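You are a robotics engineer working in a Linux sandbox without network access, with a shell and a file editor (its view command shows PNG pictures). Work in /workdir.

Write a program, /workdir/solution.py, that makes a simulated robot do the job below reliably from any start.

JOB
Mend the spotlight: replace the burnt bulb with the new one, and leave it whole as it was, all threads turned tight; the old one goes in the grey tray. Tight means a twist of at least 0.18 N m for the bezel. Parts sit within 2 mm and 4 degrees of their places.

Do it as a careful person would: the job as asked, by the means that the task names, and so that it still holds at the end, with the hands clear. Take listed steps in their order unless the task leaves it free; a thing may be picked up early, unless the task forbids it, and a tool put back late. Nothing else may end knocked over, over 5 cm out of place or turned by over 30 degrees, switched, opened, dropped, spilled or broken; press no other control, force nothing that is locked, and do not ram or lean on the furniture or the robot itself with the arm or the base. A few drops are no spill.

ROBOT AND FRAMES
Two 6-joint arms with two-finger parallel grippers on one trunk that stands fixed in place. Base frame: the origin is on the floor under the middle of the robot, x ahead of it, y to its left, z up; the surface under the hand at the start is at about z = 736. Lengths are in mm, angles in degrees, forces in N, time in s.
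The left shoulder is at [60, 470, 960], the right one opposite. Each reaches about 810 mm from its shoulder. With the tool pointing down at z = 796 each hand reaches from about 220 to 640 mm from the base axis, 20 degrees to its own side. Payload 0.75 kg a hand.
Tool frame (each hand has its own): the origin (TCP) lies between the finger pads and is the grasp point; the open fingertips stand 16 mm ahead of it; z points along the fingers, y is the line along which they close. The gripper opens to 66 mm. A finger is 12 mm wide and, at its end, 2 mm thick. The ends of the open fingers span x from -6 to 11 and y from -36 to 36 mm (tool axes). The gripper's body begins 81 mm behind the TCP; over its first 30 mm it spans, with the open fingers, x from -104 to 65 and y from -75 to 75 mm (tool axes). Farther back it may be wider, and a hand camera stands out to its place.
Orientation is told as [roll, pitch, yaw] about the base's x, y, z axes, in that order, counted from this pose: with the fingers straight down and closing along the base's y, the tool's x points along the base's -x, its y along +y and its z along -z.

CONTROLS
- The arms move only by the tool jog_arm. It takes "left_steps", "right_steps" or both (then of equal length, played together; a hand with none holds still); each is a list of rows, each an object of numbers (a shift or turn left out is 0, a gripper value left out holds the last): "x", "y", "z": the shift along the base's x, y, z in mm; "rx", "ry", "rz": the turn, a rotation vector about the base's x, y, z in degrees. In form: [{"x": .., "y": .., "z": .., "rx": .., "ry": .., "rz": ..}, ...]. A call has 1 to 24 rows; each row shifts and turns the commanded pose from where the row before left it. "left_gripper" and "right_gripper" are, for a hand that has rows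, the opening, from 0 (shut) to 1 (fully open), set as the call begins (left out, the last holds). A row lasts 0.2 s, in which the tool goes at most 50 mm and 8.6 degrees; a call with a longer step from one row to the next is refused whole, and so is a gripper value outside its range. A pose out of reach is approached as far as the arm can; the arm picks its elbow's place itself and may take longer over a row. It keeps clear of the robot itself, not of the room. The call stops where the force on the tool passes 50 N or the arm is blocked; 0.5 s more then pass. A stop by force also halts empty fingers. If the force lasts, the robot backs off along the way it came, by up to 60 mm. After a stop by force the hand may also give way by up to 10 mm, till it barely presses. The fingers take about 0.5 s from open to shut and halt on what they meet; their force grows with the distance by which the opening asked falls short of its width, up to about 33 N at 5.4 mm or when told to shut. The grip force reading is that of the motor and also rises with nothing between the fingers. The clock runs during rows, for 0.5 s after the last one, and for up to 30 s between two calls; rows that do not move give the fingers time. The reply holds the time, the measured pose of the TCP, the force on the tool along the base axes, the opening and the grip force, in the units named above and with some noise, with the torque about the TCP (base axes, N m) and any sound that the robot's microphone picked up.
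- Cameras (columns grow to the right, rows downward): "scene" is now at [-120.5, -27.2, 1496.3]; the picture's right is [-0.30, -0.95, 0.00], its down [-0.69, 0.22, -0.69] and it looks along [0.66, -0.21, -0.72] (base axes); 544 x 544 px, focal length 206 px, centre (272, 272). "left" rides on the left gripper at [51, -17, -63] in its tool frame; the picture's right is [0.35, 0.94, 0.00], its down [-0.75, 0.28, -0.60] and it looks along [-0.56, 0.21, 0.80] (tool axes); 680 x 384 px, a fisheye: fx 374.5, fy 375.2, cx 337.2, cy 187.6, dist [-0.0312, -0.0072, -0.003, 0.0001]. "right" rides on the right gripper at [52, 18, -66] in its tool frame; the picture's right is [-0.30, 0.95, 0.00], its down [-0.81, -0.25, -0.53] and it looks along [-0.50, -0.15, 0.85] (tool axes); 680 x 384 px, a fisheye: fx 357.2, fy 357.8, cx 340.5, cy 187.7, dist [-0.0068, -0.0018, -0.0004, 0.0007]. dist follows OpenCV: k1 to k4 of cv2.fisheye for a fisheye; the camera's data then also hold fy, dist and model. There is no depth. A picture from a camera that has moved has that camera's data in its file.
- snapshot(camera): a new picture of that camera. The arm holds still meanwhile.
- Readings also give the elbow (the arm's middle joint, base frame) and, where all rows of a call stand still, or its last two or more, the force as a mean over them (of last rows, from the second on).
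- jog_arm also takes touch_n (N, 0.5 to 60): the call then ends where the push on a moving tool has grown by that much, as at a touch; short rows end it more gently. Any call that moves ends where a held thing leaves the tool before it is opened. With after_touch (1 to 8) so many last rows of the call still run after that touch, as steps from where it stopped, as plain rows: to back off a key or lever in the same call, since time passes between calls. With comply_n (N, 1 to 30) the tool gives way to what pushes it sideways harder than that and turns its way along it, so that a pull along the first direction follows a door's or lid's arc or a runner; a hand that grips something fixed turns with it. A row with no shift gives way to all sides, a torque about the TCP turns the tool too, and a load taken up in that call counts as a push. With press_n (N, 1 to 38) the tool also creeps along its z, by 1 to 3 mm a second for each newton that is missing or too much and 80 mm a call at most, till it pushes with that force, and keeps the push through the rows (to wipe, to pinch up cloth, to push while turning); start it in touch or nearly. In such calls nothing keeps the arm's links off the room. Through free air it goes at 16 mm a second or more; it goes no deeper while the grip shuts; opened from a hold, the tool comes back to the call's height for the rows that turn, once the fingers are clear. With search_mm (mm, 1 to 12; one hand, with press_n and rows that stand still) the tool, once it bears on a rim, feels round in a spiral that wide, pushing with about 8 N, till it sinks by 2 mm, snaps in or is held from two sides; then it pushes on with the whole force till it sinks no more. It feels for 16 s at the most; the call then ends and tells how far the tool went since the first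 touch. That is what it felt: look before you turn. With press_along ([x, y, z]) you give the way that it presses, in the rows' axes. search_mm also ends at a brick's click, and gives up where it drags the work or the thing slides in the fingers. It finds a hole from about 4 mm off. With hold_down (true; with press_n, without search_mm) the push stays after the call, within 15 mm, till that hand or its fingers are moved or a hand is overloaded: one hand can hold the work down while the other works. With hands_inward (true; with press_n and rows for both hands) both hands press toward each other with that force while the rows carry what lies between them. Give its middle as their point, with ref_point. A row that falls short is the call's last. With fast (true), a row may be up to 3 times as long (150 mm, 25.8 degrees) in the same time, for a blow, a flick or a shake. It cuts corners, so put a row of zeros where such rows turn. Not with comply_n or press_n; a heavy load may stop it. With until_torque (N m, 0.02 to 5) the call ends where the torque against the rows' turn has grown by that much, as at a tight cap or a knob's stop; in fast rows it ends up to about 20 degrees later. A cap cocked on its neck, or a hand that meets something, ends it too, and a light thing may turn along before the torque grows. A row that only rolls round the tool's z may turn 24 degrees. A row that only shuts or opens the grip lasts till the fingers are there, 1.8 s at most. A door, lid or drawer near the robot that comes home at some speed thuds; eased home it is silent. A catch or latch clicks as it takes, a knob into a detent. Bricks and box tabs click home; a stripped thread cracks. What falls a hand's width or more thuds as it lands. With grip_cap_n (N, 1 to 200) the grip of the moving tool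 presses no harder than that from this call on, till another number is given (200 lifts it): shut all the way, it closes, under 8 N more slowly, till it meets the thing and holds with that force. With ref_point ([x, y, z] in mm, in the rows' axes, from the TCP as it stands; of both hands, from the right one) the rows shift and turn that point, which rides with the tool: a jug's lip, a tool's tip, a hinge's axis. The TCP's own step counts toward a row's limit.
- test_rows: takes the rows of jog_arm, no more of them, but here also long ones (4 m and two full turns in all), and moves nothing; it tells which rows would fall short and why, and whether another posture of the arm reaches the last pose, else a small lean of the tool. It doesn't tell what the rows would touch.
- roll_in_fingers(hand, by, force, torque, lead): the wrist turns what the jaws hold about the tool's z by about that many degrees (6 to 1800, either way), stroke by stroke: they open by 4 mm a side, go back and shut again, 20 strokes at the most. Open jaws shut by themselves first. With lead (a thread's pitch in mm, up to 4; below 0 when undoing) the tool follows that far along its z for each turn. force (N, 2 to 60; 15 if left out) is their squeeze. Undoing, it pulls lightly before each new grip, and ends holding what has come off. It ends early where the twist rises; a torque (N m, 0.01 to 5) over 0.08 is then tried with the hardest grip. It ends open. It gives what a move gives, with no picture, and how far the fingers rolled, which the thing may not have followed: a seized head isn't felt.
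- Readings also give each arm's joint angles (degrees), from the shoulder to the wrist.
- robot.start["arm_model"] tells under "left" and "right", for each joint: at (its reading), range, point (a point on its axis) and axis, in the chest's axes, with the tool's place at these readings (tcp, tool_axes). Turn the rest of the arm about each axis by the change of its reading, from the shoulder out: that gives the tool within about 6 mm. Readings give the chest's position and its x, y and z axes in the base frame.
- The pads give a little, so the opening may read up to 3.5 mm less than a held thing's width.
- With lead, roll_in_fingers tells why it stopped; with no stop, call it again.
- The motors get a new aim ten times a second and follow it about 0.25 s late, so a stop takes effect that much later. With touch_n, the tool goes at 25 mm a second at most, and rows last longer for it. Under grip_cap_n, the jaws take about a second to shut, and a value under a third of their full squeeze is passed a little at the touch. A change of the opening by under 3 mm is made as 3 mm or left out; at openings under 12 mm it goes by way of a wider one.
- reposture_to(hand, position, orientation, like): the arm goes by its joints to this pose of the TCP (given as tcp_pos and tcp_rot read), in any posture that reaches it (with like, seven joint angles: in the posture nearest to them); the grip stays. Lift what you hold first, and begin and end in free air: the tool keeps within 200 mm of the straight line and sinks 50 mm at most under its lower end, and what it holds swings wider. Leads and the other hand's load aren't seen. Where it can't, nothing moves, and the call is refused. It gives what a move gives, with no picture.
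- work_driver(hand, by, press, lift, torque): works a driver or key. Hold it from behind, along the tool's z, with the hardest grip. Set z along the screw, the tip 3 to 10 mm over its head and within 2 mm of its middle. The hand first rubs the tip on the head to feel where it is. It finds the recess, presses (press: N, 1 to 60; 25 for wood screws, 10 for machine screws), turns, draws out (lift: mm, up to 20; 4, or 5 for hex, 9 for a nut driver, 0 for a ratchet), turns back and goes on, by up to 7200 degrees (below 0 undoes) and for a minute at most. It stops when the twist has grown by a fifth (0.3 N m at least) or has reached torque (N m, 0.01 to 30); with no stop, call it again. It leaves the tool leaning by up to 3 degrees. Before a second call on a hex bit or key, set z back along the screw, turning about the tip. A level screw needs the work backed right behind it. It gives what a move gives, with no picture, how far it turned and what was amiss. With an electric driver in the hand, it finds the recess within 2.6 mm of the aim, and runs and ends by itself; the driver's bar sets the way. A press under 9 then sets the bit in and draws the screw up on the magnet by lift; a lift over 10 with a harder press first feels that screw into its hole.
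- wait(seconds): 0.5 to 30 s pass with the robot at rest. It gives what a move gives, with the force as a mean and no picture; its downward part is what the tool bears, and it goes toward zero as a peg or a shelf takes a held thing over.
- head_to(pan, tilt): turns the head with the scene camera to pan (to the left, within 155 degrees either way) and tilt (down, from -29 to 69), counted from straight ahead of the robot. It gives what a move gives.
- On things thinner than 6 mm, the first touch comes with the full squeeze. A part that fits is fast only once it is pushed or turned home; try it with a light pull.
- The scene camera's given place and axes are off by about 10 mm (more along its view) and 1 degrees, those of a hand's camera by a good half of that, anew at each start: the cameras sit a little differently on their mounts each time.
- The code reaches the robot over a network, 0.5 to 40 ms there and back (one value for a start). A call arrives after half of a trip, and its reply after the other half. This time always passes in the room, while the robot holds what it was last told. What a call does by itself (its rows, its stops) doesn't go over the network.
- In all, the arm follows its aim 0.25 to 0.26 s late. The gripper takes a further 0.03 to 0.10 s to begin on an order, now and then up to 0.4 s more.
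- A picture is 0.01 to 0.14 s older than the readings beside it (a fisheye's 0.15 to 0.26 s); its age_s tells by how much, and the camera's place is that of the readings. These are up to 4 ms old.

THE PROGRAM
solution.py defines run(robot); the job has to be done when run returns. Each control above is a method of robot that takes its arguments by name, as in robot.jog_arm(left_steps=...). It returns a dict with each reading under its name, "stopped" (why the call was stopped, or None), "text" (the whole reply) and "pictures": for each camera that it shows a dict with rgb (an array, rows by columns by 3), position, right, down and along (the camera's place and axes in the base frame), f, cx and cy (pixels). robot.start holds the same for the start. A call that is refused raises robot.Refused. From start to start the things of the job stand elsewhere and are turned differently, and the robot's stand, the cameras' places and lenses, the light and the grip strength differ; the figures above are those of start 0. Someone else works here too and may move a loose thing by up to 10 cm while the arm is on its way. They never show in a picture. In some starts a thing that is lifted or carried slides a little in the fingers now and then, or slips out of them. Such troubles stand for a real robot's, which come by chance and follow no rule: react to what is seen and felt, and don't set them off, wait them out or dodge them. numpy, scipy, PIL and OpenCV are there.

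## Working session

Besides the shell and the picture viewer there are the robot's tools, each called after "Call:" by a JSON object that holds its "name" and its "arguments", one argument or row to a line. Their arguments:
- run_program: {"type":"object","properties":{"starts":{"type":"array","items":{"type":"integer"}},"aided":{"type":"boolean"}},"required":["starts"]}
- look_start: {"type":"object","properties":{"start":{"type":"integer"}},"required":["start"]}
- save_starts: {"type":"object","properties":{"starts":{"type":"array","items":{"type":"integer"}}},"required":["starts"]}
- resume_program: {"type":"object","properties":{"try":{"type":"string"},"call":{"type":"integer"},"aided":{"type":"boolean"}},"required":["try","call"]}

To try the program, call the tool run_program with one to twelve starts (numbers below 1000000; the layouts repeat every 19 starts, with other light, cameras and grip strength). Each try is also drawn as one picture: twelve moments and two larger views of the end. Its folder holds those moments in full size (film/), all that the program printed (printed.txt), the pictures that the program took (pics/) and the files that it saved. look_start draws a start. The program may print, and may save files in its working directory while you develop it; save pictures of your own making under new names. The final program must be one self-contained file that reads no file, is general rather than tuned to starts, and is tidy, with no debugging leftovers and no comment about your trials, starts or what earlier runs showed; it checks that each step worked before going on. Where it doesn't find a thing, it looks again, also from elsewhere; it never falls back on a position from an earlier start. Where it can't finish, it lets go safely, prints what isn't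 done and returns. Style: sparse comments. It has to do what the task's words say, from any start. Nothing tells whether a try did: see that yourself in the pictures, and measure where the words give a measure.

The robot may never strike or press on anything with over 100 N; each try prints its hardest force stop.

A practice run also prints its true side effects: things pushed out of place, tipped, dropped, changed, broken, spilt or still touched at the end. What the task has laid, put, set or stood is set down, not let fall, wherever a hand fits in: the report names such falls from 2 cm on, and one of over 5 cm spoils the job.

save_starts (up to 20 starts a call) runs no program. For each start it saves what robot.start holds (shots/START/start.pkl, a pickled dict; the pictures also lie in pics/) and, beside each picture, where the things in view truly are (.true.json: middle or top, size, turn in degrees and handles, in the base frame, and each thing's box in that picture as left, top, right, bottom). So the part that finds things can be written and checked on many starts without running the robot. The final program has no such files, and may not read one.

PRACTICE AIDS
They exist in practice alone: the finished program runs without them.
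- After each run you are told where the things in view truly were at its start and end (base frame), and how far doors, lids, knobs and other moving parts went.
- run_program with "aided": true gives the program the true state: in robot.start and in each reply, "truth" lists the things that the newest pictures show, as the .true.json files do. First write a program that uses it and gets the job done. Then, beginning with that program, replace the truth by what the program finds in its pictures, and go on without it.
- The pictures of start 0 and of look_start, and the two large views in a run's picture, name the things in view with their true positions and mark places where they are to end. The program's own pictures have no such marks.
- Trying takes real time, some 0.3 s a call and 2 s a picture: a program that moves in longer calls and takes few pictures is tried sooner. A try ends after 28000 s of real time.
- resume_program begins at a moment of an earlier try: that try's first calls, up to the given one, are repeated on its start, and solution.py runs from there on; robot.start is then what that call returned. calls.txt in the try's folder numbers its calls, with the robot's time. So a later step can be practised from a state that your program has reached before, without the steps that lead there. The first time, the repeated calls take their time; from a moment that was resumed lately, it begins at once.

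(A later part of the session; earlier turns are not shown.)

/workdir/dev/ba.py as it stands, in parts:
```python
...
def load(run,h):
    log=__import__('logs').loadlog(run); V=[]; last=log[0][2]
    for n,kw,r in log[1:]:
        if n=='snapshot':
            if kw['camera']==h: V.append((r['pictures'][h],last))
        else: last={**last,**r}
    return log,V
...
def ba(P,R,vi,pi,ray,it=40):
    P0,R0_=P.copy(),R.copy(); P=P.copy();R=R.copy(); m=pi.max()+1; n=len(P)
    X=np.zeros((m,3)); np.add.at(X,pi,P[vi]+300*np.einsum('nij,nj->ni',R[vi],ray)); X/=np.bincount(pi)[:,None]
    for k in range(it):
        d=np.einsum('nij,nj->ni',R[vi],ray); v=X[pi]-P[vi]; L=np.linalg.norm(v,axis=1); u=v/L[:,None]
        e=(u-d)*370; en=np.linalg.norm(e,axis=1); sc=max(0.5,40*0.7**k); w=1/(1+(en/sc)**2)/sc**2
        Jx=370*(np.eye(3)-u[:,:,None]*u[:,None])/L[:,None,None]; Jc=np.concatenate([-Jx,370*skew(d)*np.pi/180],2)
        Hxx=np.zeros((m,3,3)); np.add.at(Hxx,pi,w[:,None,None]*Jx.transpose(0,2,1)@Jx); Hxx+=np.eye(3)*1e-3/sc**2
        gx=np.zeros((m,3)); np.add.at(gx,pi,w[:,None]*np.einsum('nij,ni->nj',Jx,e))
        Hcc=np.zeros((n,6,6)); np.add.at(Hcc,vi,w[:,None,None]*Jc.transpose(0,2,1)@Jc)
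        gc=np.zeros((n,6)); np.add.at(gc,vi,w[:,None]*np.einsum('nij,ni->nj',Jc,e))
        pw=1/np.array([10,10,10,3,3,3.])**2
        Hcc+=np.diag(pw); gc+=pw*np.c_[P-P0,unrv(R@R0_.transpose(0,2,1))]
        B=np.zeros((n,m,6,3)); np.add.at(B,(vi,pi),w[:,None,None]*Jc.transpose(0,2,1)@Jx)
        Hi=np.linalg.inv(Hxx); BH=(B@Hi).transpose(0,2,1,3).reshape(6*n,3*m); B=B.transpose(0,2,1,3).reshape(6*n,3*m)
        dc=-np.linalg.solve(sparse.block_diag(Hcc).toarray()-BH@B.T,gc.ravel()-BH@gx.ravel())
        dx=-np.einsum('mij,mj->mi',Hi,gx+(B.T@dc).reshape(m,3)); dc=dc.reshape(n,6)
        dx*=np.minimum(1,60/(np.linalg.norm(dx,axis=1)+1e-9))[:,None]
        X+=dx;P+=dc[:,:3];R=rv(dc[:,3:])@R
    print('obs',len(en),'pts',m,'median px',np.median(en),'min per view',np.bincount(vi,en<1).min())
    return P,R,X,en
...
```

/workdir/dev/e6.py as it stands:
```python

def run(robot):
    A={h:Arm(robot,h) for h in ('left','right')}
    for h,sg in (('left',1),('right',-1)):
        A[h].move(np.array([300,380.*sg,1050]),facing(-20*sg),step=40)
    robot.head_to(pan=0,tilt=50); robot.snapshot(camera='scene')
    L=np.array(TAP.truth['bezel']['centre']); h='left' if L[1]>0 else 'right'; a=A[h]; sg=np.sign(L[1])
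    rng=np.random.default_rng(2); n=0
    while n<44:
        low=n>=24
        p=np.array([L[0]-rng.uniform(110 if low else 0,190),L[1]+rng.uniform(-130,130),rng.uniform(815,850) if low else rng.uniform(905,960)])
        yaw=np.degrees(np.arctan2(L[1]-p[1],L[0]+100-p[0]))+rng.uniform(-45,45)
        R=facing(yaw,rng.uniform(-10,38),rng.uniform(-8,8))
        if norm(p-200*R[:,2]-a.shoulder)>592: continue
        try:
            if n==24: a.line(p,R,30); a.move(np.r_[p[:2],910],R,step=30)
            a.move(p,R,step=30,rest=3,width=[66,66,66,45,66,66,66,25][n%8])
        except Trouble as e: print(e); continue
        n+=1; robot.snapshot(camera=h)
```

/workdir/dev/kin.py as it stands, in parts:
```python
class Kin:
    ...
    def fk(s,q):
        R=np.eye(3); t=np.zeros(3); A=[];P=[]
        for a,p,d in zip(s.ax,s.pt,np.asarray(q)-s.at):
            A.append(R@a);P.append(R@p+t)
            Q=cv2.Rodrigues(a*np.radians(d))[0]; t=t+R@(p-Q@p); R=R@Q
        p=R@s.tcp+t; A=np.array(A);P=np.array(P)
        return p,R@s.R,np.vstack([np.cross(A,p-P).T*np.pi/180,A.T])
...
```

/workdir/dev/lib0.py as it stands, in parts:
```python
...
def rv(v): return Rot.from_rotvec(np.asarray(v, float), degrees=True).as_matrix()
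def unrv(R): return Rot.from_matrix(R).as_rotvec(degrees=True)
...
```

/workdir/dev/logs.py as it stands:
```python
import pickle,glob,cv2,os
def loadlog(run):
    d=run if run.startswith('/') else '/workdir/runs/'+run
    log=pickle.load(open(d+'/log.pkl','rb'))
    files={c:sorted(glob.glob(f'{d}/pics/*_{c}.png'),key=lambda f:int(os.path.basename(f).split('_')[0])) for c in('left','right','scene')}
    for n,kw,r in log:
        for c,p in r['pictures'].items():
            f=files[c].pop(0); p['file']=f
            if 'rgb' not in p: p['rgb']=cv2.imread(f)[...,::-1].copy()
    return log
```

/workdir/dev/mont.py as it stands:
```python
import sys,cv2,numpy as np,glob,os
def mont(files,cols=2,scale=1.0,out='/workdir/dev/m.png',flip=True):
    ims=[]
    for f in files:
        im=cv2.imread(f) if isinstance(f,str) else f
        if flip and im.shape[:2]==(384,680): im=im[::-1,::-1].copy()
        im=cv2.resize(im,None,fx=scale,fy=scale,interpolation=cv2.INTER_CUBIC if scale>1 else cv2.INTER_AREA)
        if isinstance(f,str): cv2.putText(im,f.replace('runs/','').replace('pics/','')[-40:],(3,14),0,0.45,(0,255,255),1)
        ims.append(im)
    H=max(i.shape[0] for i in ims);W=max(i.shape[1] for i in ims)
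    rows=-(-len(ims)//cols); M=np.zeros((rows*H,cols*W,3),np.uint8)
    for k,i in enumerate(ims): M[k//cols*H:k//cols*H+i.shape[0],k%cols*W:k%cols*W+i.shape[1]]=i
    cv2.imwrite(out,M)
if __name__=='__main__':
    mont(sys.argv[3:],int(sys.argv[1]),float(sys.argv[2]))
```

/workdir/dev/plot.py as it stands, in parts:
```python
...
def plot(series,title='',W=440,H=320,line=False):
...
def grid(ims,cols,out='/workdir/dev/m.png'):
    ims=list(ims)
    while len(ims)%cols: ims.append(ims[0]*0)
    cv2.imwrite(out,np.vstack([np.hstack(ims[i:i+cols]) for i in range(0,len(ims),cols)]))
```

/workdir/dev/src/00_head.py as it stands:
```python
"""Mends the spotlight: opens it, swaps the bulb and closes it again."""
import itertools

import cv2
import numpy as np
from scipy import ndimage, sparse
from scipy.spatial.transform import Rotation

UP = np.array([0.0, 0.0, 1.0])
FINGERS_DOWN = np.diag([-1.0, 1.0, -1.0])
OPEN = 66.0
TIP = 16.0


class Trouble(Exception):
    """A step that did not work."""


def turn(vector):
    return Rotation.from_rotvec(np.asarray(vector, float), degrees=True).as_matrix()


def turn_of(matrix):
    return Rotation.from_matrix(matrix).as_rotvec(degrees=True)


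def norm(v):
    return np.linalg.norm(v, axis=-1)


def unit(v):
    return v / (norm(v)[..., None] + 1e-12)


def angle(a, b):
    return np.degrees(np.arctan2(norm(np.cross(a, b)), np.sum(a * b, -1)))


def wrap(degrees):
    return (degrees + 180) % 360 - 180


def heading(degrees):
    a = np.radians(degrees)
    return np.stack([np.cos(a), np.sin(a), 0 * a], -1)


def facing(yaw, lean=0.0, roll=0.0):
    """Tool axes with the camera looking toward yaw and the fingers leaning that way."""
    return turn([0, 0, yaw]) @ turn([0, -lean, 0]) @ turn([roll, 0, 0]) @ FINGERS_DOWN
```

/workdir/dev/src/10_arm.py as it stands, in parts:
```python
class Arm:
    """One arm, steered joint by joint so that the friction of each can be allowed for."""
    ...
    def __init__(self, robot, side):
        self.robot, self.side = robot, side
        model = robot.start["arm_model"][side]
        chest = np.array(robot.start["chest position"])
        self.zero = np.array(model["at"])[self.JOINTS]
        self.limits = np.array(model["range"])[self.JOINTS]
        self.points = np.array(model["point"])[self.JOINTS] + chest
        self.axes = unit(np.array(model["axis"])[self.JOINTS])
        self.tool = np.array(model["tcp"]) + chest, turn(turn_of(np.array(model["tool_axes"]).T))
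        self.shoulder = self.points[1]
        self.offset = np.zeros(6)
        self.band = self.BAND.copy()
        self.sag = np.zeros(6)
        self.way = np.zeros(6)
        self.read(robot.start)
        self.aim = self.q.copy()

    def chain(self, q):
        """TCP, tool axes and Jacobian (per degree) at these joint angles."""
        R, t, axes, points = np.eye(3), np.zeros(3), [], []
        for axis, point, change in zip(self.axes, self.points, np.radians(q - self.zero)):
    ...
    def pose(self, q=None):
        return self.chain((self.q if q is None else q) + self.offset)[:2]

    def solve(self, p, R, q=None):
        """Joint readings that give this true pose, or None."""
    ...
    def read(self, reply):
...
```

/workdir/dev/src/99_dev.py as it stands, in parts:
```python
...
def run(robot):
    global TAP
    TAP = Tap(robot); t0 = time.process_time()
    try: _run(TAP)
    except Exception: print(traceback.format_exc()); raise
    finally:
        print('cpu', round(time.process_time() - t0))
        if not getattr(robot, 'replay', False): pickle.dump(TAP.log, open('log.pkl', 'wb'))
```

Call:
{"name": "run_program", "arguments": {
  "starts": [0,9,16,13],
  "aided": true
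}}

```text
start 0: the program ran to its end; ended at 144 s after 93 calls; force stops 0; side effects: none; picture: runs/008_start0/film.png
truly, at the start (base frame, mm): new bulb middle [372.0, 52.0, 750.0], turned -159.0 degrees; reflector middle [479.0, 91.0, 813.0], turned -76.0 degrees; lens middle [479.0, 91.0, 834.0], turned -76.0 degrees; bezel middle [479.0, 91.0, 811.0], turned -76.0 degrees; grey tray top [508.0, -63.0, 740.0], turned -92.0 degrees; lamp body middle [479.0, 91.0, 766.0], turned -76.0 degrees; red plug middle [332.0, 324.0, 743.0], turned -76.0 degrees; black plug middle [292.0, 319.0, 743.0], turned -76.0 degrees; white plug middle [368.0, 345.0, 743.0], turned -76.0 degrees; yellow plug middle [406.0, 361.0, 743.0], turned -76.0 degrees; blue plug middle [447.0, 359.0, 743.0], turned -76.0 degrees; lamp leaflet middle [642.0, 138.0, 860.0], turned -80.0 degrees; terminal block middle [415.0, -238.0, 754.0], turned -76.0 degrees; scrap tray middle [508.0, -63.0, 748.0], turned -92.0 degrees; terminal block middle [440.0, -277.0, 754.0], turned -58.0 degrees; terminal block middle [539.0, -192.0, 754.0], turned -98.0 degrees
truly, at the end (base frame, mm): new bulb middle [372.0, 52.0, 750.0], turned -159.0 degrees; bezel middle [479.0, 91.0, 811.0], turned -76.0 degrees; grey tray top [508.0, -63.0, 740.0], turned -92.0 degrees; lamp body middle [479.0, 91.0, 766.0], turned -76.0 degrees; black plug middle [292.0, 319.0, 743.0], turned -76.0 degrees; red plug middle [332.0, 324.0, 743.0], turned -76.0 degrees; white plug middle [368.0, 345.0, 743.0], turned -76.0 degrees; yellow plug middle [406.0, 361.0, 743.0], turned -76.0 degrees; scrap tray middle [508.0, -63.0, 748.0], turned -92.0 degrees; blue plug middle [447.0, 359.0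, 743.0], turned -76.0 degrees; lamp leaflet middle [642.0, 138.0, 860.0], turned -80.0 degrees; terminal block middle [411.0, -342.0, 754.0], turned -54.0 degrees; terminal block middle [410.0, -424.0, 754.0], turned -38.0 degrees; terminal block middle [440.0, -277.0, 754.0], turned -58.0 degrees; terminal block middle [415.0, -238.0, 754.0], turned -76.0 degrees; terminal block middle [506.0, -301.0, 754.0], turned -73.0 degrees
cpu 1

start 9: the program crashed; ended at 113 s after 68 calls; force stops 0; side effects: none; picture: runs/008_start9/film.png
truly, at the start (base frame, mm): new bulb middle [568.0, 10.0, 754.0], turned -129.0 degrees; reflector middle [470.0, -120.0, 810.0], turned -99.0 degrees; lens middle [470.0, -120.0, 828.0], turned -99.0 degrees; bezel middle [470.0, -120.0, 808.0], turned -99.0 degrees; grey tray top [351.0, -234.0, 747.0], turned -97.0 degrees; black plug middle [386.0, 163.0, 750.0], turned -99.0 degrees; red plug middle [425.0, 151.0, 750.0], turned -99.0 degrees; lamp body middle [470.0, -120.0, 769.0], turned -99.0 degrees; white plug middle [466.0, 157.0, 750.0], turned -99.0 degrees; yellow plug middle [507.0, 158.0, 750.0], turned -99.0 degrees; blue plug middle [545.0, 139.0, 750.0], turned -99.0 degrees; scrap tray middle [351.0, -234.0, 756.0], turned -97.0 degrees; lamp leaflet middle [684.0, -137.0, 868.0], turned -98.0 degrees; terminal block middle [307.0, -393.0, 760.0], turned -51.0 degrees; terminal block middle [376.0, -386.0, 760.0], turned -47.0 degrees; terminal block middle [234.0, -432.0, 760.0], turned -131.0 degrees
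truly, at the end (base frame, mm): new bulb middle [568.0, 10.0, 754.0], turned -129.0 degrees; reflector middle [470.0, -120.0, 810.0], turned -99.0 degrees; lens middle [470.0, -120.0, 828.0], turned -99.0 degrees; bezel middle [470.0, -120.0, 808.0], turned -99.0 degrees; grey tray top [351.0, -234.0, 747.0], turned -97.0 degrees; scrap tray middle [351.0, -234.0, 756.0], turned -97.0 degrees; terminal block middle [307.0, -393.0, 760.0], turned -51.0 degrees; terminal block middle [376.0, -386.0, 760.0], turned -47.0 degrees; terminal block middle [234.0, -432.0, 760.0], turned -131.0 degrees; lamp body middle [470.0, -120.0, 769.0], turned -99.0 degrees; terminal block middle [213.0, -485.0, 760.0], turned -130.0 degrees; terminal block middle [296.0, -544.0, 760.0], turned -91.0 degrees; terminal block middle [452.0, -511.0, 760.0], turned -49.0 degrees; terminal block middle [228.0, -554.0, 760.0], turned -95.0 degrees; black plug middle [386.0, 163.0, 750.0], turned -99.0 degrees; lamp leaflet middle [684.0, -137.0, 868.0], turned -98.0 degrees
  [66 jog_arm] ["right hand out of reach, approached as far as the arm can: row 2 (row 2: the arm can't take that pose from this posture; short by 8.0 mm and 6.0 degrees)"]
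Traceback (most recent call last):
  File "solution.py", line 236, in run
    try: _run(TAP)
         ~~~~^^^^^
  File "solution.py", line 204, in run
    a.move(p,R,step=30,rest=3,width=[66,66,66,45,66,66,66,25][n%8])
    ~~~~~~^^^^^^^^^^^^^^^^^^^^^^^^^^^^^^^^^^^^^^^^^^^^^^^^^^^^^^^^^
  File "solution.py", line 164, in move
    self.follow(self.line(p, R, step), **options)
    ~~~~~~~~~~~^^^^^^^^^^^^^^^^^^^^^^^^^^^^^^^^^^
  File "solution.py", line 145, in follow
    self.play(aims + [aim] * rest, **options)
    ~~~~~~~~~^^^^^^^^^^^^^^^^^^^^^^^^^^^^^^^^
  File "solution.py", line 124, in play
    reply = self.robot.jog_arm(**{self.side + "_steps": rows}, **options)
  File "solution.py", line 223, in g
    rep = f(**kw); s.note(name, kw, rep); return rep
Refused: row 2 steps farther than a row can; nothing moved

cpu 1
Traceback (most recent call last):
  File "solution.py", line 236, in run
    try: _run(TAP)
         ~~~~^^^^^
  File "solution.py", line 204, in run
    a.move(p,R,step=30,rest=3,width=[66,66,66,45,66,66,66,25][n%8])
    ~~~~~~^^^^^^^^^^^^^^^^^^^^^^^^^^^^^^^^^^^^^^^^^^^^^^^^^^^^^^^^^
  File "solution.py", line 164, in move
    self.follow(self.line(p, R, step), **options)
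    ~~~~~~~~~~~^^^^^^^^^^^^^^^^^^^^^^^^^^^^^^^^^^
  File "solution.py", line 145, in follow
    self.play(aims + [aim] * rest, **options)
    ~~~~~~~~~^^^^^^^^^^^^^^^^^^^^^^^^^^^^^^^^
  File "solution.py", line 124, in play
    reply = self.robot.jog_arm(**{self.side + "_steps": rows}, **options)
  File "solution.py", line 223, in g
    rep = f(**kw); s.note(name, kw, rep); return rep
Refused: row 2 steps farther than a row can; nothing moved

start 16: the program ran to its end; ended at 145 s after 93 calls; force stops 0; side effects: none; picture: runs/008_start16/film.png
truly, at the start (base frame, mm): new bulb middle [381.0, 80.0, 756.0], turned -139.0 degrees; reflector middle [467.0, 129.0, 813.0], turned -80.0 degrees; lens middle [467.0, 129.0, 831.0], turned -80.0 degrees; bezel middle [467.0, 129.0, 811.0], turned -80.0 degrees; grey tray top [480.0, -5.0, 748.0], turned -68.0 degrees; terminal block middle [380.0, -157.0, 761.0], turned -103.0 degrees; scrap tray middle [480.0, -5.0, 756.0], turned -68.0 degrees; terminal block middle [451.0, -205.0, 761.0], turned -90.0 degrees; terminal block middle [390.0, -241.0, 761.0], turned -80.0 degrees; terminal block middle [416.0, -284.0, 761.0], turned -90.0 degrees; terminal block middle [523.0, -210.0, 761.0], turned -81.0 degrees; lamp body middle [467.0, 129.0, 771.0], turned -80.0 degrees; terminal block middle [477.0, -274.0, 761.0], turned -80.0 degrees; terminal block middle [376.0, -337.0, 761.0], turned -95.0 degrees; terminal block middle [436.0, -344.0, 761.0], turned -56.0 degrees; black plug middle [296.0, 369.0, 751.0], turned -80.0 degrees
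truly, at the end (base frame, mm): new bulb middle [381.0, 80.0, 756.0], turned -139.0 degrees; reflector middle [467.0, 129.0, 813.0], turned -80.0 degrees; lens middle [467.0, 129.0, 831.0], turned -80.0 degrees; bezel middle [467.0, 129.0, 811.0], turned -80.0 degrees; grey tray top [480.0, -5.0, 748.0], turned -68.0 degrees; red plug middle [336.0, 371.0, 751.0], turned -80.0 degrees; black plug middle [296.0, 369.0, 751.0], turned -80.0 degrees; white plug middle [374.0, 389.0, 751.0], turned -80.0 degrees; yellow plug middle [412.0, 403.0, 751.0], turned -80.0 degrees; lamp body middle [467.0, 129.0, 771.0], turned -80.0 degrees; blue plug middle [453.0, 398.0, 751.0], turned -80.0 degrees; scrap tray middle [480.0, -5.0, 756.0], turned -68.0 degrees; terminal block middle [376.0, -337.0, 761.0], turned -95.0 degrees; terminal block middle [436.0, -344.0, 761.0], turned -56.0 degrees; terminal block middle [416.0, -284.0, 761.0], turned -90.0 degrees; terminal block middle [390.0, -241.0, 761.0], turned -80.0 degrees
cpu 1

start 13: the program ran to its end; ended at 149 s after 93 calls; force stops 0; side effects: none; picture: runs/008_start13/film.png
truly, at the start (base frame, mm): new bulb middle [492.0, 75.0, 743.0], turned 101.0 degrees; reflector middle [478.0, -47.0, 799.0], turned -81.0 degrees; lens middle [478.0, -47.0, 817.0], turned -81.0 degrees; bezel middle [478.0, -47.0, 797.0], turned -81.0 degrees; grey tray top [461.0, -172.0, 736.0], turned -64.0 degrees; scrap tray middle [461.0, -172.0, 745.0], turned -64.0 degrees; terminal block middle [489.0, -343.0, 748.0], turned -119.0 degrees; terminal block middle [388.0, -369.0, 748.0], turned -81.0 degrees; terminal block middle [462.0, -406.0, 748.0], turned -87.0 degrees; terminal block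 middle [395.0, -416.0, 748.0], turned -81.0 degrees; lamp body middle [478.0, -47.0, 758.0], turned -81.0 degrees; terminal block middle [509.0, -437.0, 748.0], turned -62.0 degrees; terminal block middle [430.0, -472.0, 748.0], turned -86.0 degrees; black plug middle [311.0, 196.0, 739.0], turned -81.0 degrees; red plug middle [351.0, 197.0, 739.0], turned -81.0 degrees; terminal block middle [620.0, -427.0, 748.0], turned -119.0 degrees
truly, at the end (base frame, mm): new bulb middle [492.0, 75.0, 743.0], turned 101.0 degrees; lens middle [478.0, -47.0, 817.0], turned -81.0 degrees; bezel middle [478.0, -47.0, 797.0], turned -81.0 degrees; grey tray top [461.0, -172.0, 736.0], turned -64.0 degrees; lamp body middle [478.0, -47.0, 758.0], turned -81.0 degrees; black plug middle [311.0, 196.0, 739.0], turned -81.0 degrees; red plug middle [351.0, 197.0, 739.0], turned -81.0 degrees; scrap tray middle [461.0, -172.0, 745.0], turned -64.0 degrees; white plug middle [388.0, 215.0, 739.0], turned -81.0 degrees; yellow plug middle [427.0, 229.0, 739.0], turned -81.0 degrees; blue plug middle [468.0, 223.0, 739.0], turned -81.0 degrees; lamp leaflet middle [683.0, 3.0, 863.0], turned -84.0 degrees; terminal block middle [388.0, -369.0, 748.0], turned -81.0 degrees; terminal block middle [489.0, -343.0, 748.0], turned -119.0 degrees; terminal block middle [395.0, -416.0, 748.0], turned -81.0 degrees; terminal block middle [462.0, -406.0, 748.0], turned -87.0 degrees
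cpu 1
```

```bash
cd /workdir/dev; time python3 ba.py 008_start0 008_start9 008_start16 008_start13
cat > a3.py <<'E'
from ba import *
from plot import *
ims=[]
for run,h in (('008_start0','left'),('008_start9','right'),('008_start16','left'),('008_start13','right')):
    D=pickle.load(open(f'/workdir/dev/ba_{run}_{h}.pkl','rb')); K=Kin(D['model'],np.array([0,0,960.]))
    q=D['q']; p,R,_=K.fk(q[0]); mt=R.T@(D['P0'][0]-p); mR=R.T@D['R0'][0]
    cnt=np.bincount(D['vi'],D['en']<1,len(q)); I=np.nonzero(cnt>50)[0]
    c=D['P'].mean(0)
    def res(x):
        out=[]
        G=rv(x[15:18])
        for i in I:
            p,R,_=K.fk(q[i]+x[:6]); Z=rv([0,0,q[i][0]*(1 if h=='left' else -1)])
            out.append(np.r_[Z@(p+R@(mt+x[6:9])-(c+x[12:15]+(1+x[18]/100)*G@(D['P'][i]-c))),4*Z@unrv(R@rv(x[9:12])@mR@(G@D['R'][i]).T)])
        return np.r_[np.ravel(out),x[:6]/3,x[6:9]/5,x[9:12]/.6,x[12:15]/100,x[15:18]/100]
    s=least_squares(res,np.zeros(19),loss='soft_l1'); r=s.fun[:len(I)*6].reshape(-1,6)/[1,1,1,4,4,4]
    print(run,h,len(I),'dq',s.x[:6],'mount',s.x[6:12],'glob',s.x[12:]); print(' rms',r.std(0),'med',np.median(np.abs(r),0))
    lean=[np.degrees(np.arccos(-K.fk(q[i])[1][2,2])) for i in I]
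    ims+=[plot([(lean,r[:,k]) for k in range(3)],run+' pos vs lean',H=250),plot([(lean,r[:,k]) for k in range(3,6)],'rot vs lean',H=250),plot([(q[I,2],r[:,k]) for k in range(3)],'pos vs q3',H=250)]
grid(ims,3)
E
python3 a3.py
```

```text
Traceback (most recent call last):
  File "/workdir/dev/ba.py", line 75, in <module>
    log,V=load(run,h)
          ~~~~^^^^^^^
  File "/workdir/dev/ba.py", line 18, in load
    log=__import__('logs').loadlog(run); V=[]; last=log[0][2]
  File "/workdir/dev/logs.py", line 4, in loadlog
    log=pickle.load(open(d+'/log.pkl','rb'))
                    ~~~~^^^^^^^^^^^^^^^^^^^
FileNotFoundError: [Errno 2] No such file or directory: '/workdir/runs/008_start0/log.pkl'

real	0m0.704s
user	0m0.628s
sys	0m0.091s
Traceback (most recent call last):
  File "/workdir/dev/a3.py", line 5, in <module>
    D=pickle.load(open(f'/workdir/dev/ba_{run}_{h}.pkl','rb')); K=Kin(D['model'],np.array([0,0,960.]))
                  ~~~~^^^^^^^^^^^^^^^^^^^^^^^^^^^^^^^^^^^^^^^
FileNotFoundError: [Errno 2] No such file or directory: '/workdir/dev/ba_008_start0_left.pkl'
```

View /workdir/dev/m.png

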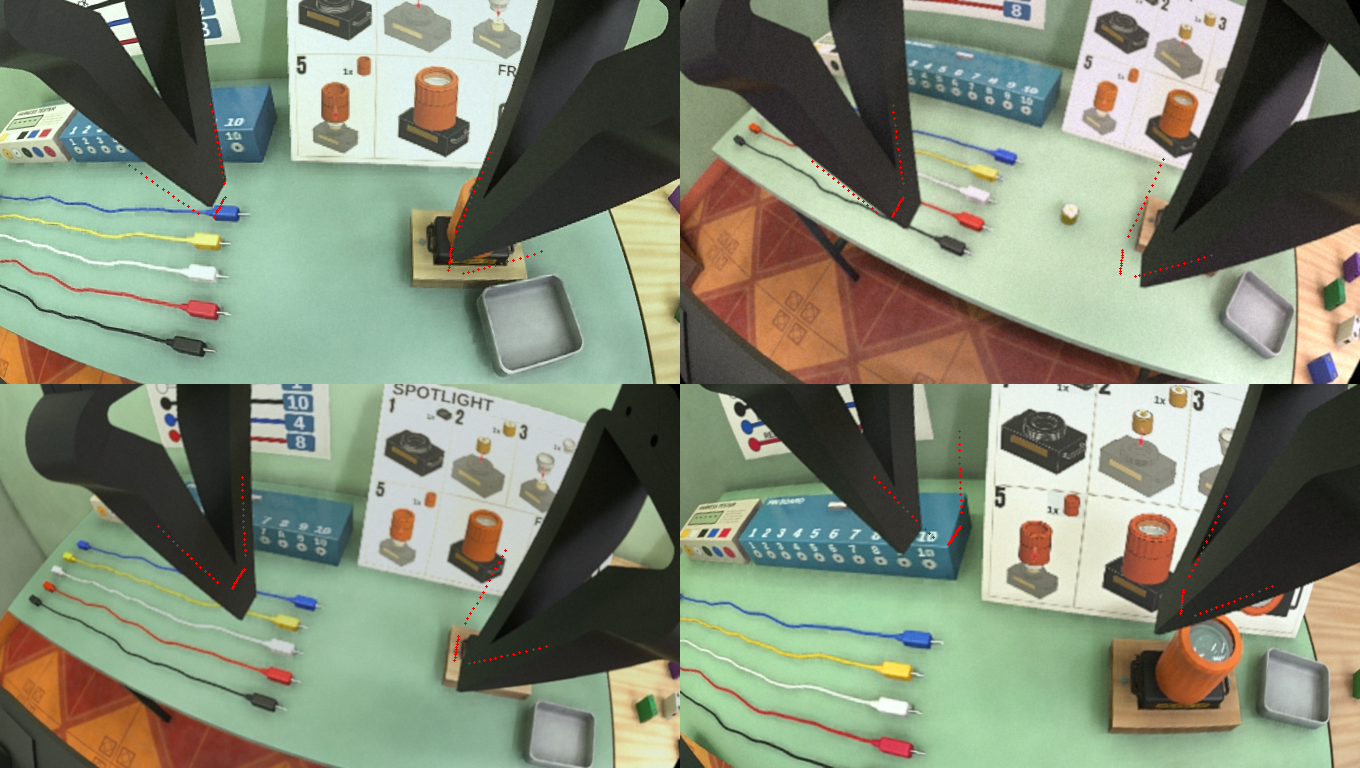

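```bash
cd /workdir; sed -i "s/if not getattr(robot, 'replay', False)/if type(robot).__name__ != 'Replay'/" dev/src/99_dev.py; sed -i "s/if norm(p-200\*R\[:,2\]-a.shoulder)>592: continue/if not 390<norm(p-200*R[:,2]-a.shoulder)<592: continue/" dev/e6.py; rm -rf runs/008*; cat dev/src/00_head.py dev/src/10_arm.py dev/e6.py dev/src/99_dev.py > solution.py
```

```text
(no output)
```

Call:
{"name": "run_program", "arguments": {
  "starts": [0,16,13],
  "aided": true
}}

```text
start 0: the program ran to its end; ended at 141 s after 93 calls; force stops 0; side effects: none; picture: runs/009_start0/film.png
truly, at the start (base frame, mm): new bulb middle [372.0, 52.0, 750.0], turned -159.0 degrees; reflector middle [479.0, 91.0, 813.0], turned -76.0 degrees; lens middle [479.0, 91.0, 834.0], turned -76.0 degrees; bezel middle [479.0, 91.0, 811.0], turned -76.0 degrees; grey tray top [508.0, -63.0, 740.0], turned -92.0 degrees; lamp body middle [479.0, 91.0, 766.0], turned -76.0 degrees; red plug middle [332.0, 324.0, 743.0], turned -76.0 degrees; black plug middle [292.0, 319.0, 743.0], turned -76.0 degrees; white plug middle [368.0, 345.0, 743.0], turned -76.0 degrees; yellow plug middle [406.0, 361.0, 743.0], turned -76.0 degrees; blue plug middle [447.0, 359.0, 743.0], turned -76.0 degrees; lamp leaflet middle [642.0, 138.0, 860.0], turned -80.0 degrees; terminal block middle [415.0, -238.0, 754.0], turned -76.0 degrees; scrap tray middle [508.0, -63.0, 748.0], turned -92.0 degrees; terminal block middle [440.0, -277.0, 754.0], turned -58.0 degrees; terminal block middle [539.0, -192.0, 754.0], turned -98.0 degrees
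truly, at the end (base frame, mm): new bulb middle [372.0, 52.0, 750.0], turned -159.0 degrees; lens middle [479.0, 91.0, 834.0], turned -76.0 degrees; bezel middle [479.0, 91.0, 811.0], turned -76.0 degrees; grey tray top [508.0, -63.0, 740.0], turned -92.0 degrees; lamp body middle [479.0, 91.0, 766.0], turned -76.0 degrees; scrap tray middle [508.0, -63.0, 748.0], turned -92.0 degrees; red plug middle [332.0, 324.0, 743.0], turned -76.0 degrees; black plug middle [292.0, 319.0, 743.0], turned -76.0 degrees; lamp leaflet middle [642.0, 138.0, 860.0], turned -80.0 degrees; white plug middle [368.0, 345.0, 743.0], turned -76.0 degrees; terminal block middle [415.0, -238.0, 754.0], turned -76.0 degrees; yellow plug middle [406.0, 361.0, 743.0], turned -76.0 degrees; terminal block middle [539.0, -192.0, 754.0], turned -98.0 degrees; terminal block middle [411.0, -342.0, 754.0], turned -54.0 degrees; terminal block middle [410.0, -424.0, 754.0], turned -38.0 degrees; blue plug middle [447.0, 359.0, 743.0], turned -76.0 degrees
cpu 1

start 16: the program ran to its end; ended at 140 s after 93 calls; force stops 0; side effects: none; picture: runs/009_start16/film.png
truly, at the start (base frame, mm): new bulb middle [381.0, 80.0, 756.0], turned -139.0 degrees; reflector middle [467.0, 129.0, 813.0], turned -80.0 degrees; lens middle [467.0, 129.0, 831.0], turned -80.0 degrees; bezel middle [467.0, 129.0, 811.0], turned -80.0 degrees; grey tray top [480.0, -5.0, 748.0], turned -68.0 degrees; terminal block middle [380.0, -157.0, 761.0], turned -103.0 degrees; scrap tray middle [480.0, -5.0, 756.0], turned -68.0 degrees; terminal block middle [451.0, -205.0, 761.0], turned -90.0 degrees; terminal block middle [390.0, -241.0, 761.0], turned -80.0 degrees; terminal block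 middle [416.0, -284.0, 761.0], turned -90.0 degrees; terminal block middle [523.0, -210.0, 761.0], turned -81.0 degrees; lamp body middle [467.0, 129.0, 771.0], turned -80.0 degrees; terminal block middle [477.0, -274.0, 761.0], turned -80.0 degrees; terminal block middle [376.0, -337.0, 761.0], turned -95.0 degrees; terminal block middle [436.0, -344.0, 761.0], turned -56.0 degrees; black plug middle [296.0, 369.0, 751.0], turned -80.0 degrees
truly, at the end (base frame, mm): new bulb middle [381.0, 80.0, 756.0], turned -139.0 degrees; bezel middle [467.0, 129.0, 811.0], turned -80.0 degrees; grey tray top [480.0, -5.0, 748.0], turned -68.0 degrees; scrap tray middle [480.0, -5.0, 756.0], turned -68.0 degrees; lamp body middle [467.0, 129.0, 771.0], turned -80.0 degrees; terminal block middle [380.0, -157.0, 761.0], turned -103.0 degrees; terminal block middle [451.0, -205.0, 761.0], turned -90.0 degrees; terminal block middle [390.0, -241.0, 761.0], turned -80.0 degrees; terminal block middle [376.0, -337.0, 761.0], turned -95.0 degrees; terminal block middle [436.0, -344.0, 761.0], turned -56.0 degrees; terminal block middle [416.0, -284.0, 761.0], turned -90.0 degrees; terminal block middle [523.0, -210.0, 761.0], turned -81.0 degrees; black plug middle [296.0, 369.0, 751.0], turned -80.0 degrees; red plug middle [336.0, 371.0, 751.0], turned -80.0 degrees; terminal block middle [477.0, -274.0, 761.0], turned -80.0 degrees; white plug middle [374.0, 389.0, 751.0], turned -80.0 degrees
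cpu 1

start 13: the program ran to its end; ended at 148 s after 93 calls; force stops 0; side effects: none; picture: runs/009_start13/film.png
truly, at the start (base frame, mm): new bulb middle [492.0, 75.0, 743.0], turned 101.0 degrees; reflector middle [478.0, -47.0, 799.0], turned -81.0 degrees; lens middle [478.0, -47.0, 817.0], turned -81.0 degrees; bezel middle [478.0, -47.0, 797.0], turned -81.0 degrees; grey tray top [461.0, -172.0, 736.0], turned -64.0 degrees; scrap tray middle [461.0, -172.0, 745.0], turned -64.0 degrees; terminal block middle [489.0, -343.0, 748.0], turned -119.0 degrees; terminal block middle [388.0, -369.0, 748.0], turned -81.0 degrees; terminal block middle [462.0, -406.0, 748.0], turned -87.0 degrees; terminal block middle [395.0, -416.0, 748.0], turned -81.0 degrees; lamp body middle [478.0, -47.0, 758.0], turned -81.0 degrees; terminal block middle [509.0, -437.0, 748.0], turned -62.0 degrees; terminal block middle [430.0, -472.0, 748.0], turned -86.0 degrees; black plug middle [311.0, 196.0, 739.0], turned -81.0 degrees; red plug middle [351.0, 197.0, 739.0], turned -81.0 degrees; terminal block middle [620.0, -427.0, 748.0], turned -119.0 degrees
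truly, at the end (base frame, mm): new bulb middle [492.0, 75.0, 743.0], turned 101.0 degrees; bezel middle [478.0, -47.0, 797.0], turned -81.0 degrees; grey tray top [461.0, -172.0, 736.0], turned -64.0 degrees; lamp body middle [478.0, -47.0, 758.0], turned -81.0 degrees; scrap tray middle [461.0, -172.0, 745.0], turned -64.0 degrees; red plug middle [351.0, 197.0, 739.0], turned -81.0 degrees; black plug middle [311.0, 196.0, 739.0], turned -81.0 degrees; white plug middle [388.0, 215.0, 739.0], turned -81.0 degrees; yellow plug middle [427.0, 229.0, 739.0], turned -81.0 degrees; blue plug middle [468.0, 223.0, 739.0], turned -81.0 degrees; lamp leaflet middle [683.0, 3.0, 863.0], turned -84.0 degrees; terminal block middle [489.0, -343.0, 748.0], turned -119.0 degrees; terminal block middle [388.0, -369.0, 748.0], turned -81.0 degrees; terminal block middle [395.0, -416.0, 748.0], turned -81.0 degrees; terminal block middle [462.0, -406.0, 748.0], turned -87.0 degrees; terminal block middle [509.0, -437.0, 748.0], turned -62.0 degrees
cpu 1
```

```bash
cd /workdir/dev; ls ../runs; time python3 ba.py 009_start0 009_start16 009_start13; sed -i "s/('008_start9','right'),//; s/008_/009_/g" a3.py; python3 a3.py
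```

```text
002_start0
003_start0
004_start1
004_start6
006_start10
007_start10
009_start0
009_start13
009_start16
obs 11787 pts 1406 median px 0.37396988270448334 min per view 39.0
obs 8217 pts 1079 median px 0.4144463981937583 min per view 28.0
obs 10918 pts 1250 median px 0.36573384822350474 min per view 12.0
009_start0 left 43 dq [-0.01  0.14  0.11 -1.64 -0.01  0.38] mount [ 4.72 -2.18  6.81  0.08 -0.15 -0.  ] glob [ -4.94   0.76 -10.64   0.92  -1.18  -0.31  19.6 ]
 rms [0.35 0.22 0.45 0.09 0.09 0.06] med [0.29 0.16 0.25 0.05 0.04 0.03]
009_start16 left 39 dq [-0.03  0.81 -0.07  2.31  1.08  0.23] mount [ 0.23  4.41 -1.35  0.36 -0.02 -0.06] glob [-7.38  5.24 -5.46  0.71  2.24  0.85 53.22]
 rms [0.36 0.42 0.47 0.08 0.07 0.06] med [0.22 0.28 0.34 0.05 0.04 0.04]
009_start13 right 40 dq [-0.04  0.58 -0.2  -2.32  0.59  0.35] mount [ 2.51  8.76 -4.49  0.1   0.1  -0.03] glob [-1.22  2.08 -1.51 -1.83 -1.1   0.09 27.45]
 rms [0.4  0.28 0.48 0.07 0.08 0.07] med [0.26 0.2  0.28 0.04 0.06 0.06]
real	1m6.764s
user	2m4.402s
sys	0m0.312s
```

```bash
cd /workdir/dev; cat > src/20_cam.py <<'E'

def sample(image, pixels):
    flat = pixels.reshape(-1, 2).astype(np.float32)
    count = len(flat)
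    flat = np.resize(flat, (count // 1000 + 1, 1000, 2))
    values = cv2.remap(image, flat, None, cv2.INTER_LINEAR, borderMode=cv2.BORDER_REPLICATE)
    return values.reshape((-1,) + image.shape[2:])[:count].reshape(pixels.shape[:-1] + image.shape[2:])


def finger_edges(width):
    """The three edges that outline each fingertip in the hand camera, in tool axes."""
    far, near = np.array([-2.5, width / 2, TIP]), np.array([7.5, width / 2, TIP])
    outer = near + [0, 1.6, 0]
    edges = np.array([(far + [-6.6, 0, -30], far), (far, near), (outer, outer + [6.1, 12.8, -30])])
    return np.array([edges, edges[:, ::-1] * [1, -1, 1]])


class Picture:
    """A picture with the means to go between its pixels and the room."""

    def __init__(self, data, arm=None):
        self.rgb, self.arm = np.ascontiguousarray(data["rgb"], np.uint8), arm
        self.size = np.array(self.rgb.shape[1::-1])
        self.focal = np.array([data["f"], data.get("fy", data["f"])], float)
        self.centre = np.array([data["cx"], data["cy"]], float)
        self.bend = np.r_[np.array(data["dist"])[::-1], 1] if data.get("model") == "fisheye" else None
        self.told = np.array(data["position"], float), turn(turn_of(np.array([data[k] for k in ("right", "down", "along")]).T))
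        if arm:
            self.q, self.width = arm.q.copy(), arm.width
        self.soft = cv2.GaussianBlur(self.rgb.astype(np.float32), (0, 0), 0.8)
        self.locate()

    def locate(self):
        self.place, self.axes = self.told
        if self.arm:
            self.tcp, self.tool = self.arm.pose(self.q)
            self.place, self.axes = self.tcp + self.tool @ self.arm.mount[0], self.tool @ self.arm.mount[1]

    def lens(self, local):
        if self.bend is None:
            return self.centre + self.focal * local[..., :2] / np.maximum(local[..., 2:], 1e-3)
        side = norm(local[..., :2]) + 1e-9
        theta = np.minimum(np.arctan2(side, local[..., 2]), 1.45)
        return self.centre + self.focal * local[..., :2] * (theta * np.polyval(self.bend, theta ** 2) / side)[..., None]

    def sight(self, pixels):
        flat = (pixels - self.centre) / self.focal
        side = norm(flat)[..., None] + 1e-9
        theta = np.arctan(side)
        if self.bend is not None:
            for _ in range(12):
                theta = side / np.polyval(self.bend, theta ** 2)
        return np.concatenate([flat / side * np.sin(theta), np.cos(theta)], -1)

    def project(self, points):
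        return self.lens((points - self.place) @ self.axes)

    def rays(self, pixels):
        return self.sight(pixels) @ self.axes.T

    def shows(self, points, margin=5.0):
        """Which points lie inside the picture and are not behind a finger."""
        pixels = self.project(points)
        seen = ((pixels > margin) & (pixels < self.size - 1 - margin)).all(-1)
        if self.arm:
            seen &= norm((pixels - self.centre) / self.focal) < 1.0
            eye, local = self.arm.mount[0], (points - self.tcp) @ self.tool
            rays = unit(local - eye)
            for edges in finger_edges(self.width):
                normals = unit(np.cross(edges[:, 0] - eye, edges[:, 1] - eye))
                covered = (rays @ normals.T > -margin / self.focal[0]).all(-1)
                seen &= ~covered | (np.abs(local[..., 1]) < self.width / 2 - 0.5) & (local[..., 2] < TIP)
        return seen


def fit_fingers(pictures, mount, spread):
    """Corrects the camera's mount by the outline of the fingers; gives the correction and its weight."""
    picture = pictures[0]
    bright = np.array([p.soft.max(2) for p in pictures])
    mean = bright.mean(0)
    high = np.percentile(bright, 75, axis=0)
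    dark = (high < np.percentile(high, 12) + 45).astype(np.float32)
    edges = finger_edges(picture.width).reshape(-1, 2, 3)
    along = np.linspace(0.15, 0.85, 10)[:, None, None]
    points = (edges[:, 0] + along * (edges[:, 1] - edges[:, 0])).reshape(-1, 3)
    tangents = np.tile(unit(edges[:, 1] - edges[:, 0]), (10, 1))

    def outline(change, points=points):
        return picture.lens((points - mount[0] - change[:3]) @ turn(change[3:]) @ mount[1])

    def outward(change):
        return unit(outline(change, points + 0.1 * tangents) - outline(change))[:, ::-1] * [1, -1]

    shifts = np.array(list(itertools.product(np.arange(-18, 18.1, 1.5), repeat=3)))
    pixels, normals = picture.lens((points - mount[0] - shifts[:, None]) @ mount[1]), outward(np.zeros(6))
    blurred = cv2.GaussianBlur(dark, (0, 0), 3)
    contrast = (sample(blurred, pixels - 5 * normals) - sample(blurred, pixels + 5 * normals)).mean(1)
    change = np.r_[shifts[contrast.argmax()], 0, 0, 0]
    for reach in (9, 6, 4, 3):
        pixels, normals, steps = outline(change), outward(change), np.arange(-reach, reach + 0.01, 0.1)
        line = pixels[:, None] + steps[:, None] * normals[:, None]
        off = steps[(sample(mean, line + normals[:, None]) - sample(mean, line - normals[:, None])).argmax(1)]
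        weight = 0.3 / (1 + (3 * off / reach) ** 2) ** 2
        J = np.array([np.sum((outline(change + d) - pixels) * normals, 1) / 0.01 for d in 0.01 * np.eye(6)]).T
        information = J.T * weight @ J
        change += np.linalg.solve(information + np.diag(spread ** -2), J.T * weight @ off - change / spread ** 2)
    if np.median(np.abs(off)) > 1.2:
        raise Trouble("the fingers were not made out in the hand camera")
    dbg("fingers", change, contrast.max(), np.median(np.abs(off)))
    return change, information, dark


def match_features(pictures, hidden):
    """Features followed through the pictures: the picture, track and ray of each sighting."""
    sift, found = cv2.SIFT_create(1500, contrastThreshold=0.02, enable_precise_upscale=True), []
    for picture in pictures:
        keys, looks = sift.detectAndCompute(cv2.cvtColor(picture.rgb, cv2.COLOR_RGB2GRAY), (~hidden).astype(np.uint8))
        small = [i for i, key in enumerate(keys) if key.size < 12]
        if len(small) < 30:
            found.append((np.zeros((0, 3)), np.zeros((0, 128))))
        else:
            found.append((picture.sight(np.array([keys[i].pt for i in small])), unit(np.sqrt(looks[small]))))
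    first, links = np.cumsum([0] + [len(rays) for rays, _ in found]), []
    for i, j in itertools.combinations(np.nonzero(np.diff(first))[0], 2):
        apart = 1 - found[i][1] @ found[j][1].T
        nearest, two = apart.argmin(1), np.partition(apart, 1, 1)
        a = np.nonzero((two[:, 0] < 0.6 * two[:, 1]) & (apart.argmin(0)[nearest] == np.arange(len(nearest))))[0]
        if len(a) < 18:
            continue
        u, v = found[i][0][a], found[j][0][nearest[a]]
        agree = cv2.findEssentialMat(u[:, :2] / u[:, 2:], v[:, :2] / v[:, 2:], np.eye(3), cv2.RANSAC, 0.999, 0.004)[1]
        if agree is not None and agree.sum() >= 14:
            a = a[agree.ravel() > 0]
            links.append(np.c_[a + first[i], nearest[a] + first[j]])
    if len(links) < len(pictures):
        raise Trouble("the pictures have too little in common to calibrate the arm")
    links = np.vstack(links)
    graph = sparse.coo_matrix((np.ones(len(links)), links.T), (first[-1], first[-1]))
    track = sparse.csgraph.connected_components(graph, directed=False)[1]
    keep = np.bincount(track)[track] >= 3
    view = np.repeat(np.arange(len(found)), np.diff(first))
    return view[keep], np.unique(track[keep], return_inverse=True)[1], np.vstack([rays for rays, _ in found])[keep]


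def calibrate(arm, pictures):
    """Finds the joints' zero errors and the camera's mount by bundle adjustment; gives the points seen."""
    mount = arm.given_mount
    spread = np.array([0.05, 1.0, 1.0, 4.0, 4.0, 4.0, 6.0, 6.0, 6.0, 0.5, 0.5, 0.5])
    by_fingers, information, dark = fit_fingers(pictures, mount, spread[6:])
    view, track, sights = match_features(pictures, ndimage.binary_dilation(dark, iterations=8))
    gather = sparse.coo_matrix((np.ones(len(track)), (track, np.arange(len(track))))).tocsr()
    total = lambda each: (gather @ each.reshape(len(track), -1)).reshape((-1,) + each.shape[1:])
    x, points = np.r_[np.zeros(6), by_fingers], None
    for tolerance in np.maximum(30 * 0.8 ** np.arange(32), 0.6):
        arm.offset, arm.mount = x[:6].copy(), (mount[0] + x[6:9], turn(x[9:]) @ mount[1])
        shifts, turns = np.zeros((2, len(pictures), 12, 3))
        for i, picture in enumerate(pictures):
            picture.locate()
            J = arm.chain(picture.q + arm.offset)[2]
            turns[i, :6], turns[i, 9:] = np.radians(J[3:].T), np.radians(picture.tool.T)
            shifts[i, :6], shifts[i, 6:9] = J[:3].T + np.cross(turns[i, :6], picture.place - picture.tcp), picture.tool.T
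        eyes = np.array([p.place for p in pictures])[view]
        rays = np.einsum("nij,nj->ni", np.array([p.axes for p in pictures])[view], sights)
        if points is None:
            across = np.eye(3) - 0.995 * rays[:, :, None] * rays[:, None]
            points = np.linalg.solve(total(across), total(across @ (eyes + 300 * rays)[..., None]))[..., 0]
        toward, far = unit(points[track] - eyes), norm(points[track] - eyes)
        error = 360 * (toward - rays)
        weight = (0.3 / (tolerance ** 2 + norm(error) ** 2) * (norm(error) < 8 * tolerance))[:, None, None]
        by_point = 360 * (np.eye(3) - toward[:, :, None] * toward[:, None]) / far[:, None, None]
        by_x = -shifts[view] @ by_point - 360 * np.cross(turns[view], rays[:, None])
        inverse = np.linalg.inv(total(weight * by_point @ by_point) + 1e-4 / tolerance ** 2 * np.eye(3))
        mixed, pull = total(weight * by_x @ by_point), total(weight * by_point @ error[..., None])
        H = np.einsum("nik,njk->ij", weight * by_x, by_x) - np.einsum("nik,njk->ij", mixed @ inverse, mixed) + np.diag(spread ** -2)
        g = np.einsum("nik,nk->i", weight * by_x, error) - (mixed @ inverse @ pull).sum(0)[:, 0] + x / spread ** 2
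        H[6:, 6:] += information
        g[6:] += information @ (x[6:] - by_fingers)
        step = -np.linalg.solve(H, g)
        x += step
        points -= np.clip((inverse @ (pull + (step @ mixed)[..., None]))[..., 0], -60, 60)
    good = total(1.0 * (norm(error) < 1.2))
    dbg("calib", x, "sd", np.sqrt(np.diag(np.linalg.inv(H)))[1:9], len(track), good.sum(), np.median(norm(error)))
    if good.sum() < 400 or np.median(norm(error)) > 1.5:
        raise Trouble("the arm's calibration did not settle")
    return points[(good >= 3) & (np.trace(inverse, axis1=1, axis2=2) < 40)]

E
python3 - <<'E'
import re
s=open('/workdir/dev/src/10_arm.py').read()
s=s.replace("""        self.aim = self.q.copy()

""","""        self.aim = self.q.copy()
        place, axes = Picture(robot.start["pictures"][side]).told
        self.mount = self.given_mount = (place - self.told[0]) @ self.told[1], self.told[1].T @ axes

""",1)
open('/workdir/dev/src/10_arm.py','w').write(s)
E
cat > off.py <<'E'
import sys,glob,pickle,time
sys.path.insert(0,'/workdir/dev')
for _f in sorted(glob.glob('/workdir/dev/src/[0-8]*.py')): exec(compile(open(_f).read(),_f,'exec'))
from logs import loadlog
from mont import mont
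np.set_printoptions(precision=2, suppress=True, linewidth=200)
def dbg(*a): print(*[round(float(x),2) if isinstance(x,(float,np.floating)) else x for x in a])
def tru(*a): pass
class Stub:
    def __init__(s,start): s.start=start
def pictures_of(run,h):
    log=loadlog(run); arm=Arm(Stub(log[0][2]),h); P=[]; T={}
    for i,(n,kw,r) in enumerate(log):
        for t in r.get('truth') or []: T[t['name']]=t
        if h+'_tcp_pos' in r: arm.read(r)
        if n=='snapshot' and kw['camera']==h:
            p=Picture(r['pictures'][h],arm); p.truth=dict(T); p.call=i; p.file=r['pictures'][h]['file']; P.append(p)
    return arm,P,T
E
cat > a6.py <<'E'
from off import *
import off
for run,h in (('009_start0','left'),('009_start16','left'),('009_start13','right'),('004_start6','left'),('004_start6','right'),('004_start1','left'),('004_start1','right')):
    arm,P,T=pictures_of(run,h); print('==',run,h)
    O=[p for p in P if p.width>65]
    t=time.time(); calibrate(arm,O[:10]); print(time.time()-t)
    calibrate(arm,O)
    f=off.fit_fingers
    def g(*a):
        c,i,d=f(*a); return c,i*1e-4,d
    off.fit_fingers=g; calibrate(arm,O); off.fit_fingers=f
    for w in (45,25):
        W=[p for p in P if abs(p.width-w)<2]
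        if W: print(w,[p.width for p in W]); f(W,arm.given_mount,np.array([6,6,6,.5,.5,.5]))
E
python3 a6.py | uniq
```

```text
== 009_start0 left
fingers [ 3.42 -1.68  7.99  0.02  0.08  0.09] 0.81 0.3
calib [ 0.    0.01  0.04 -1.68 -0.    0.34  4.03 -2.14  7.2   0.1  -0.16 -0.08] sd [0.1  0.05 0.02 0.04 0.21 0.14 0.32 0.19] 2423 2168.0 0.27
1.9903147220611572
fingers [ 3.51 -1.73  7.94  0.    0.07  0.07] 0.8 0.3
calib [ 0.   -0.03  0.03 -1.72  0.04  0.42  4.42 -2.01  6.89  0.12 -0.14  0.02] sd [0.05 0.03 0.01 0.02 0.18 0.1  0.24 0.1 ] 11158 8234.0 0.4
fingers [ 3.51 -1.73  7.94  0.    0.07  0.07] 0.8 0.3
calib [ 0.   -0.06  0.01 -1.71  0.06  0.37  4.87 -1.84  7.13  0.14 -0.18 -0.  ] sd [0.05 0.03 0.01 0.02 0.49 0.18 0.5  0.14] 11158 8264.0 0.4
45 [45.0, 44.7, 44.7, 44.7, 44.7, 44.7]
fingers [ 3.41 -1.88  8.01 -0.04  0.09  0.1 ] 0.8 0.4
25 [24.4, 25.7, 25.7, 25.7, 25.7]
fingers [ 1.56 -1.41 10.39  0.12  0.11 -0.03] 0.72 0.3
== 009_start16 left
fingers [-0.5   3.26 -1.49  0.3  -0.02 -0.5 ] 0.77 0.5
calib [ 0.    0.64 -0.18  2.25  1.12 -0.03 -0.51  3.53 -1.74  0.37  0.1  -0.37] sd [0.19 0.08 0.03 0.07 0.21 0.19 0.3  0.27] 872 670.0 0.32
3.0157792568206787
fingers [-0.47  3.3  -1.55  0.29 -0.02 -0.5 ] 0.77 0.4
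calib [ 0.    0.61 -0.19  2.25  1.13 -0.01 -0.23  3.67 -1.81  0.36  0.   -0.35] sd [0.06 0.04 0.01 0.03 0.19 0.09 0.24 0.13] 7226 4804.0 0.5
fingers [-0.47  3.3  -1.55  0.29 -0.02 -0.5 ] 0.77 0.4
calib [ 0.    0.57 -0.18  2.24  1.14  0.29  0.17  4.25 -1.51  0.37 -0.02 -0.03] sd [0.06 0.04 0.01 0.03 0.49 0.15 0.5  0.19] 7226 4811.0 0.49
45 [45.0, 45.2, 45.2, 45.0, 45.0, 45.2]
fingers [-0.87  3.35 -1.23  0.19  0.01 -0.28] 0.76 0.55
25 [25.2, 25.2, 25.2, 25.2, 25.2]Traceback (most recent call last):
  File "/workdir/dev/a6.py", line 14, in <module>
    if W: print(w,[p.width for p in W]); f(W,arm.given_mount,np.array([6,6,6,.5,.5,.5]))
                                         ~^^^^^^^^^^^^^^^^^^^^^^^^^^^^^^^^^^^^^^^^^^^^^^
  File "/workdir/dev/src/20_cam.py", line 108, in fit_fingers
    raise Trouble("the fingers were not made out in the hand camera")
off.Trouble: the fingers were not made out in the hand camera
```

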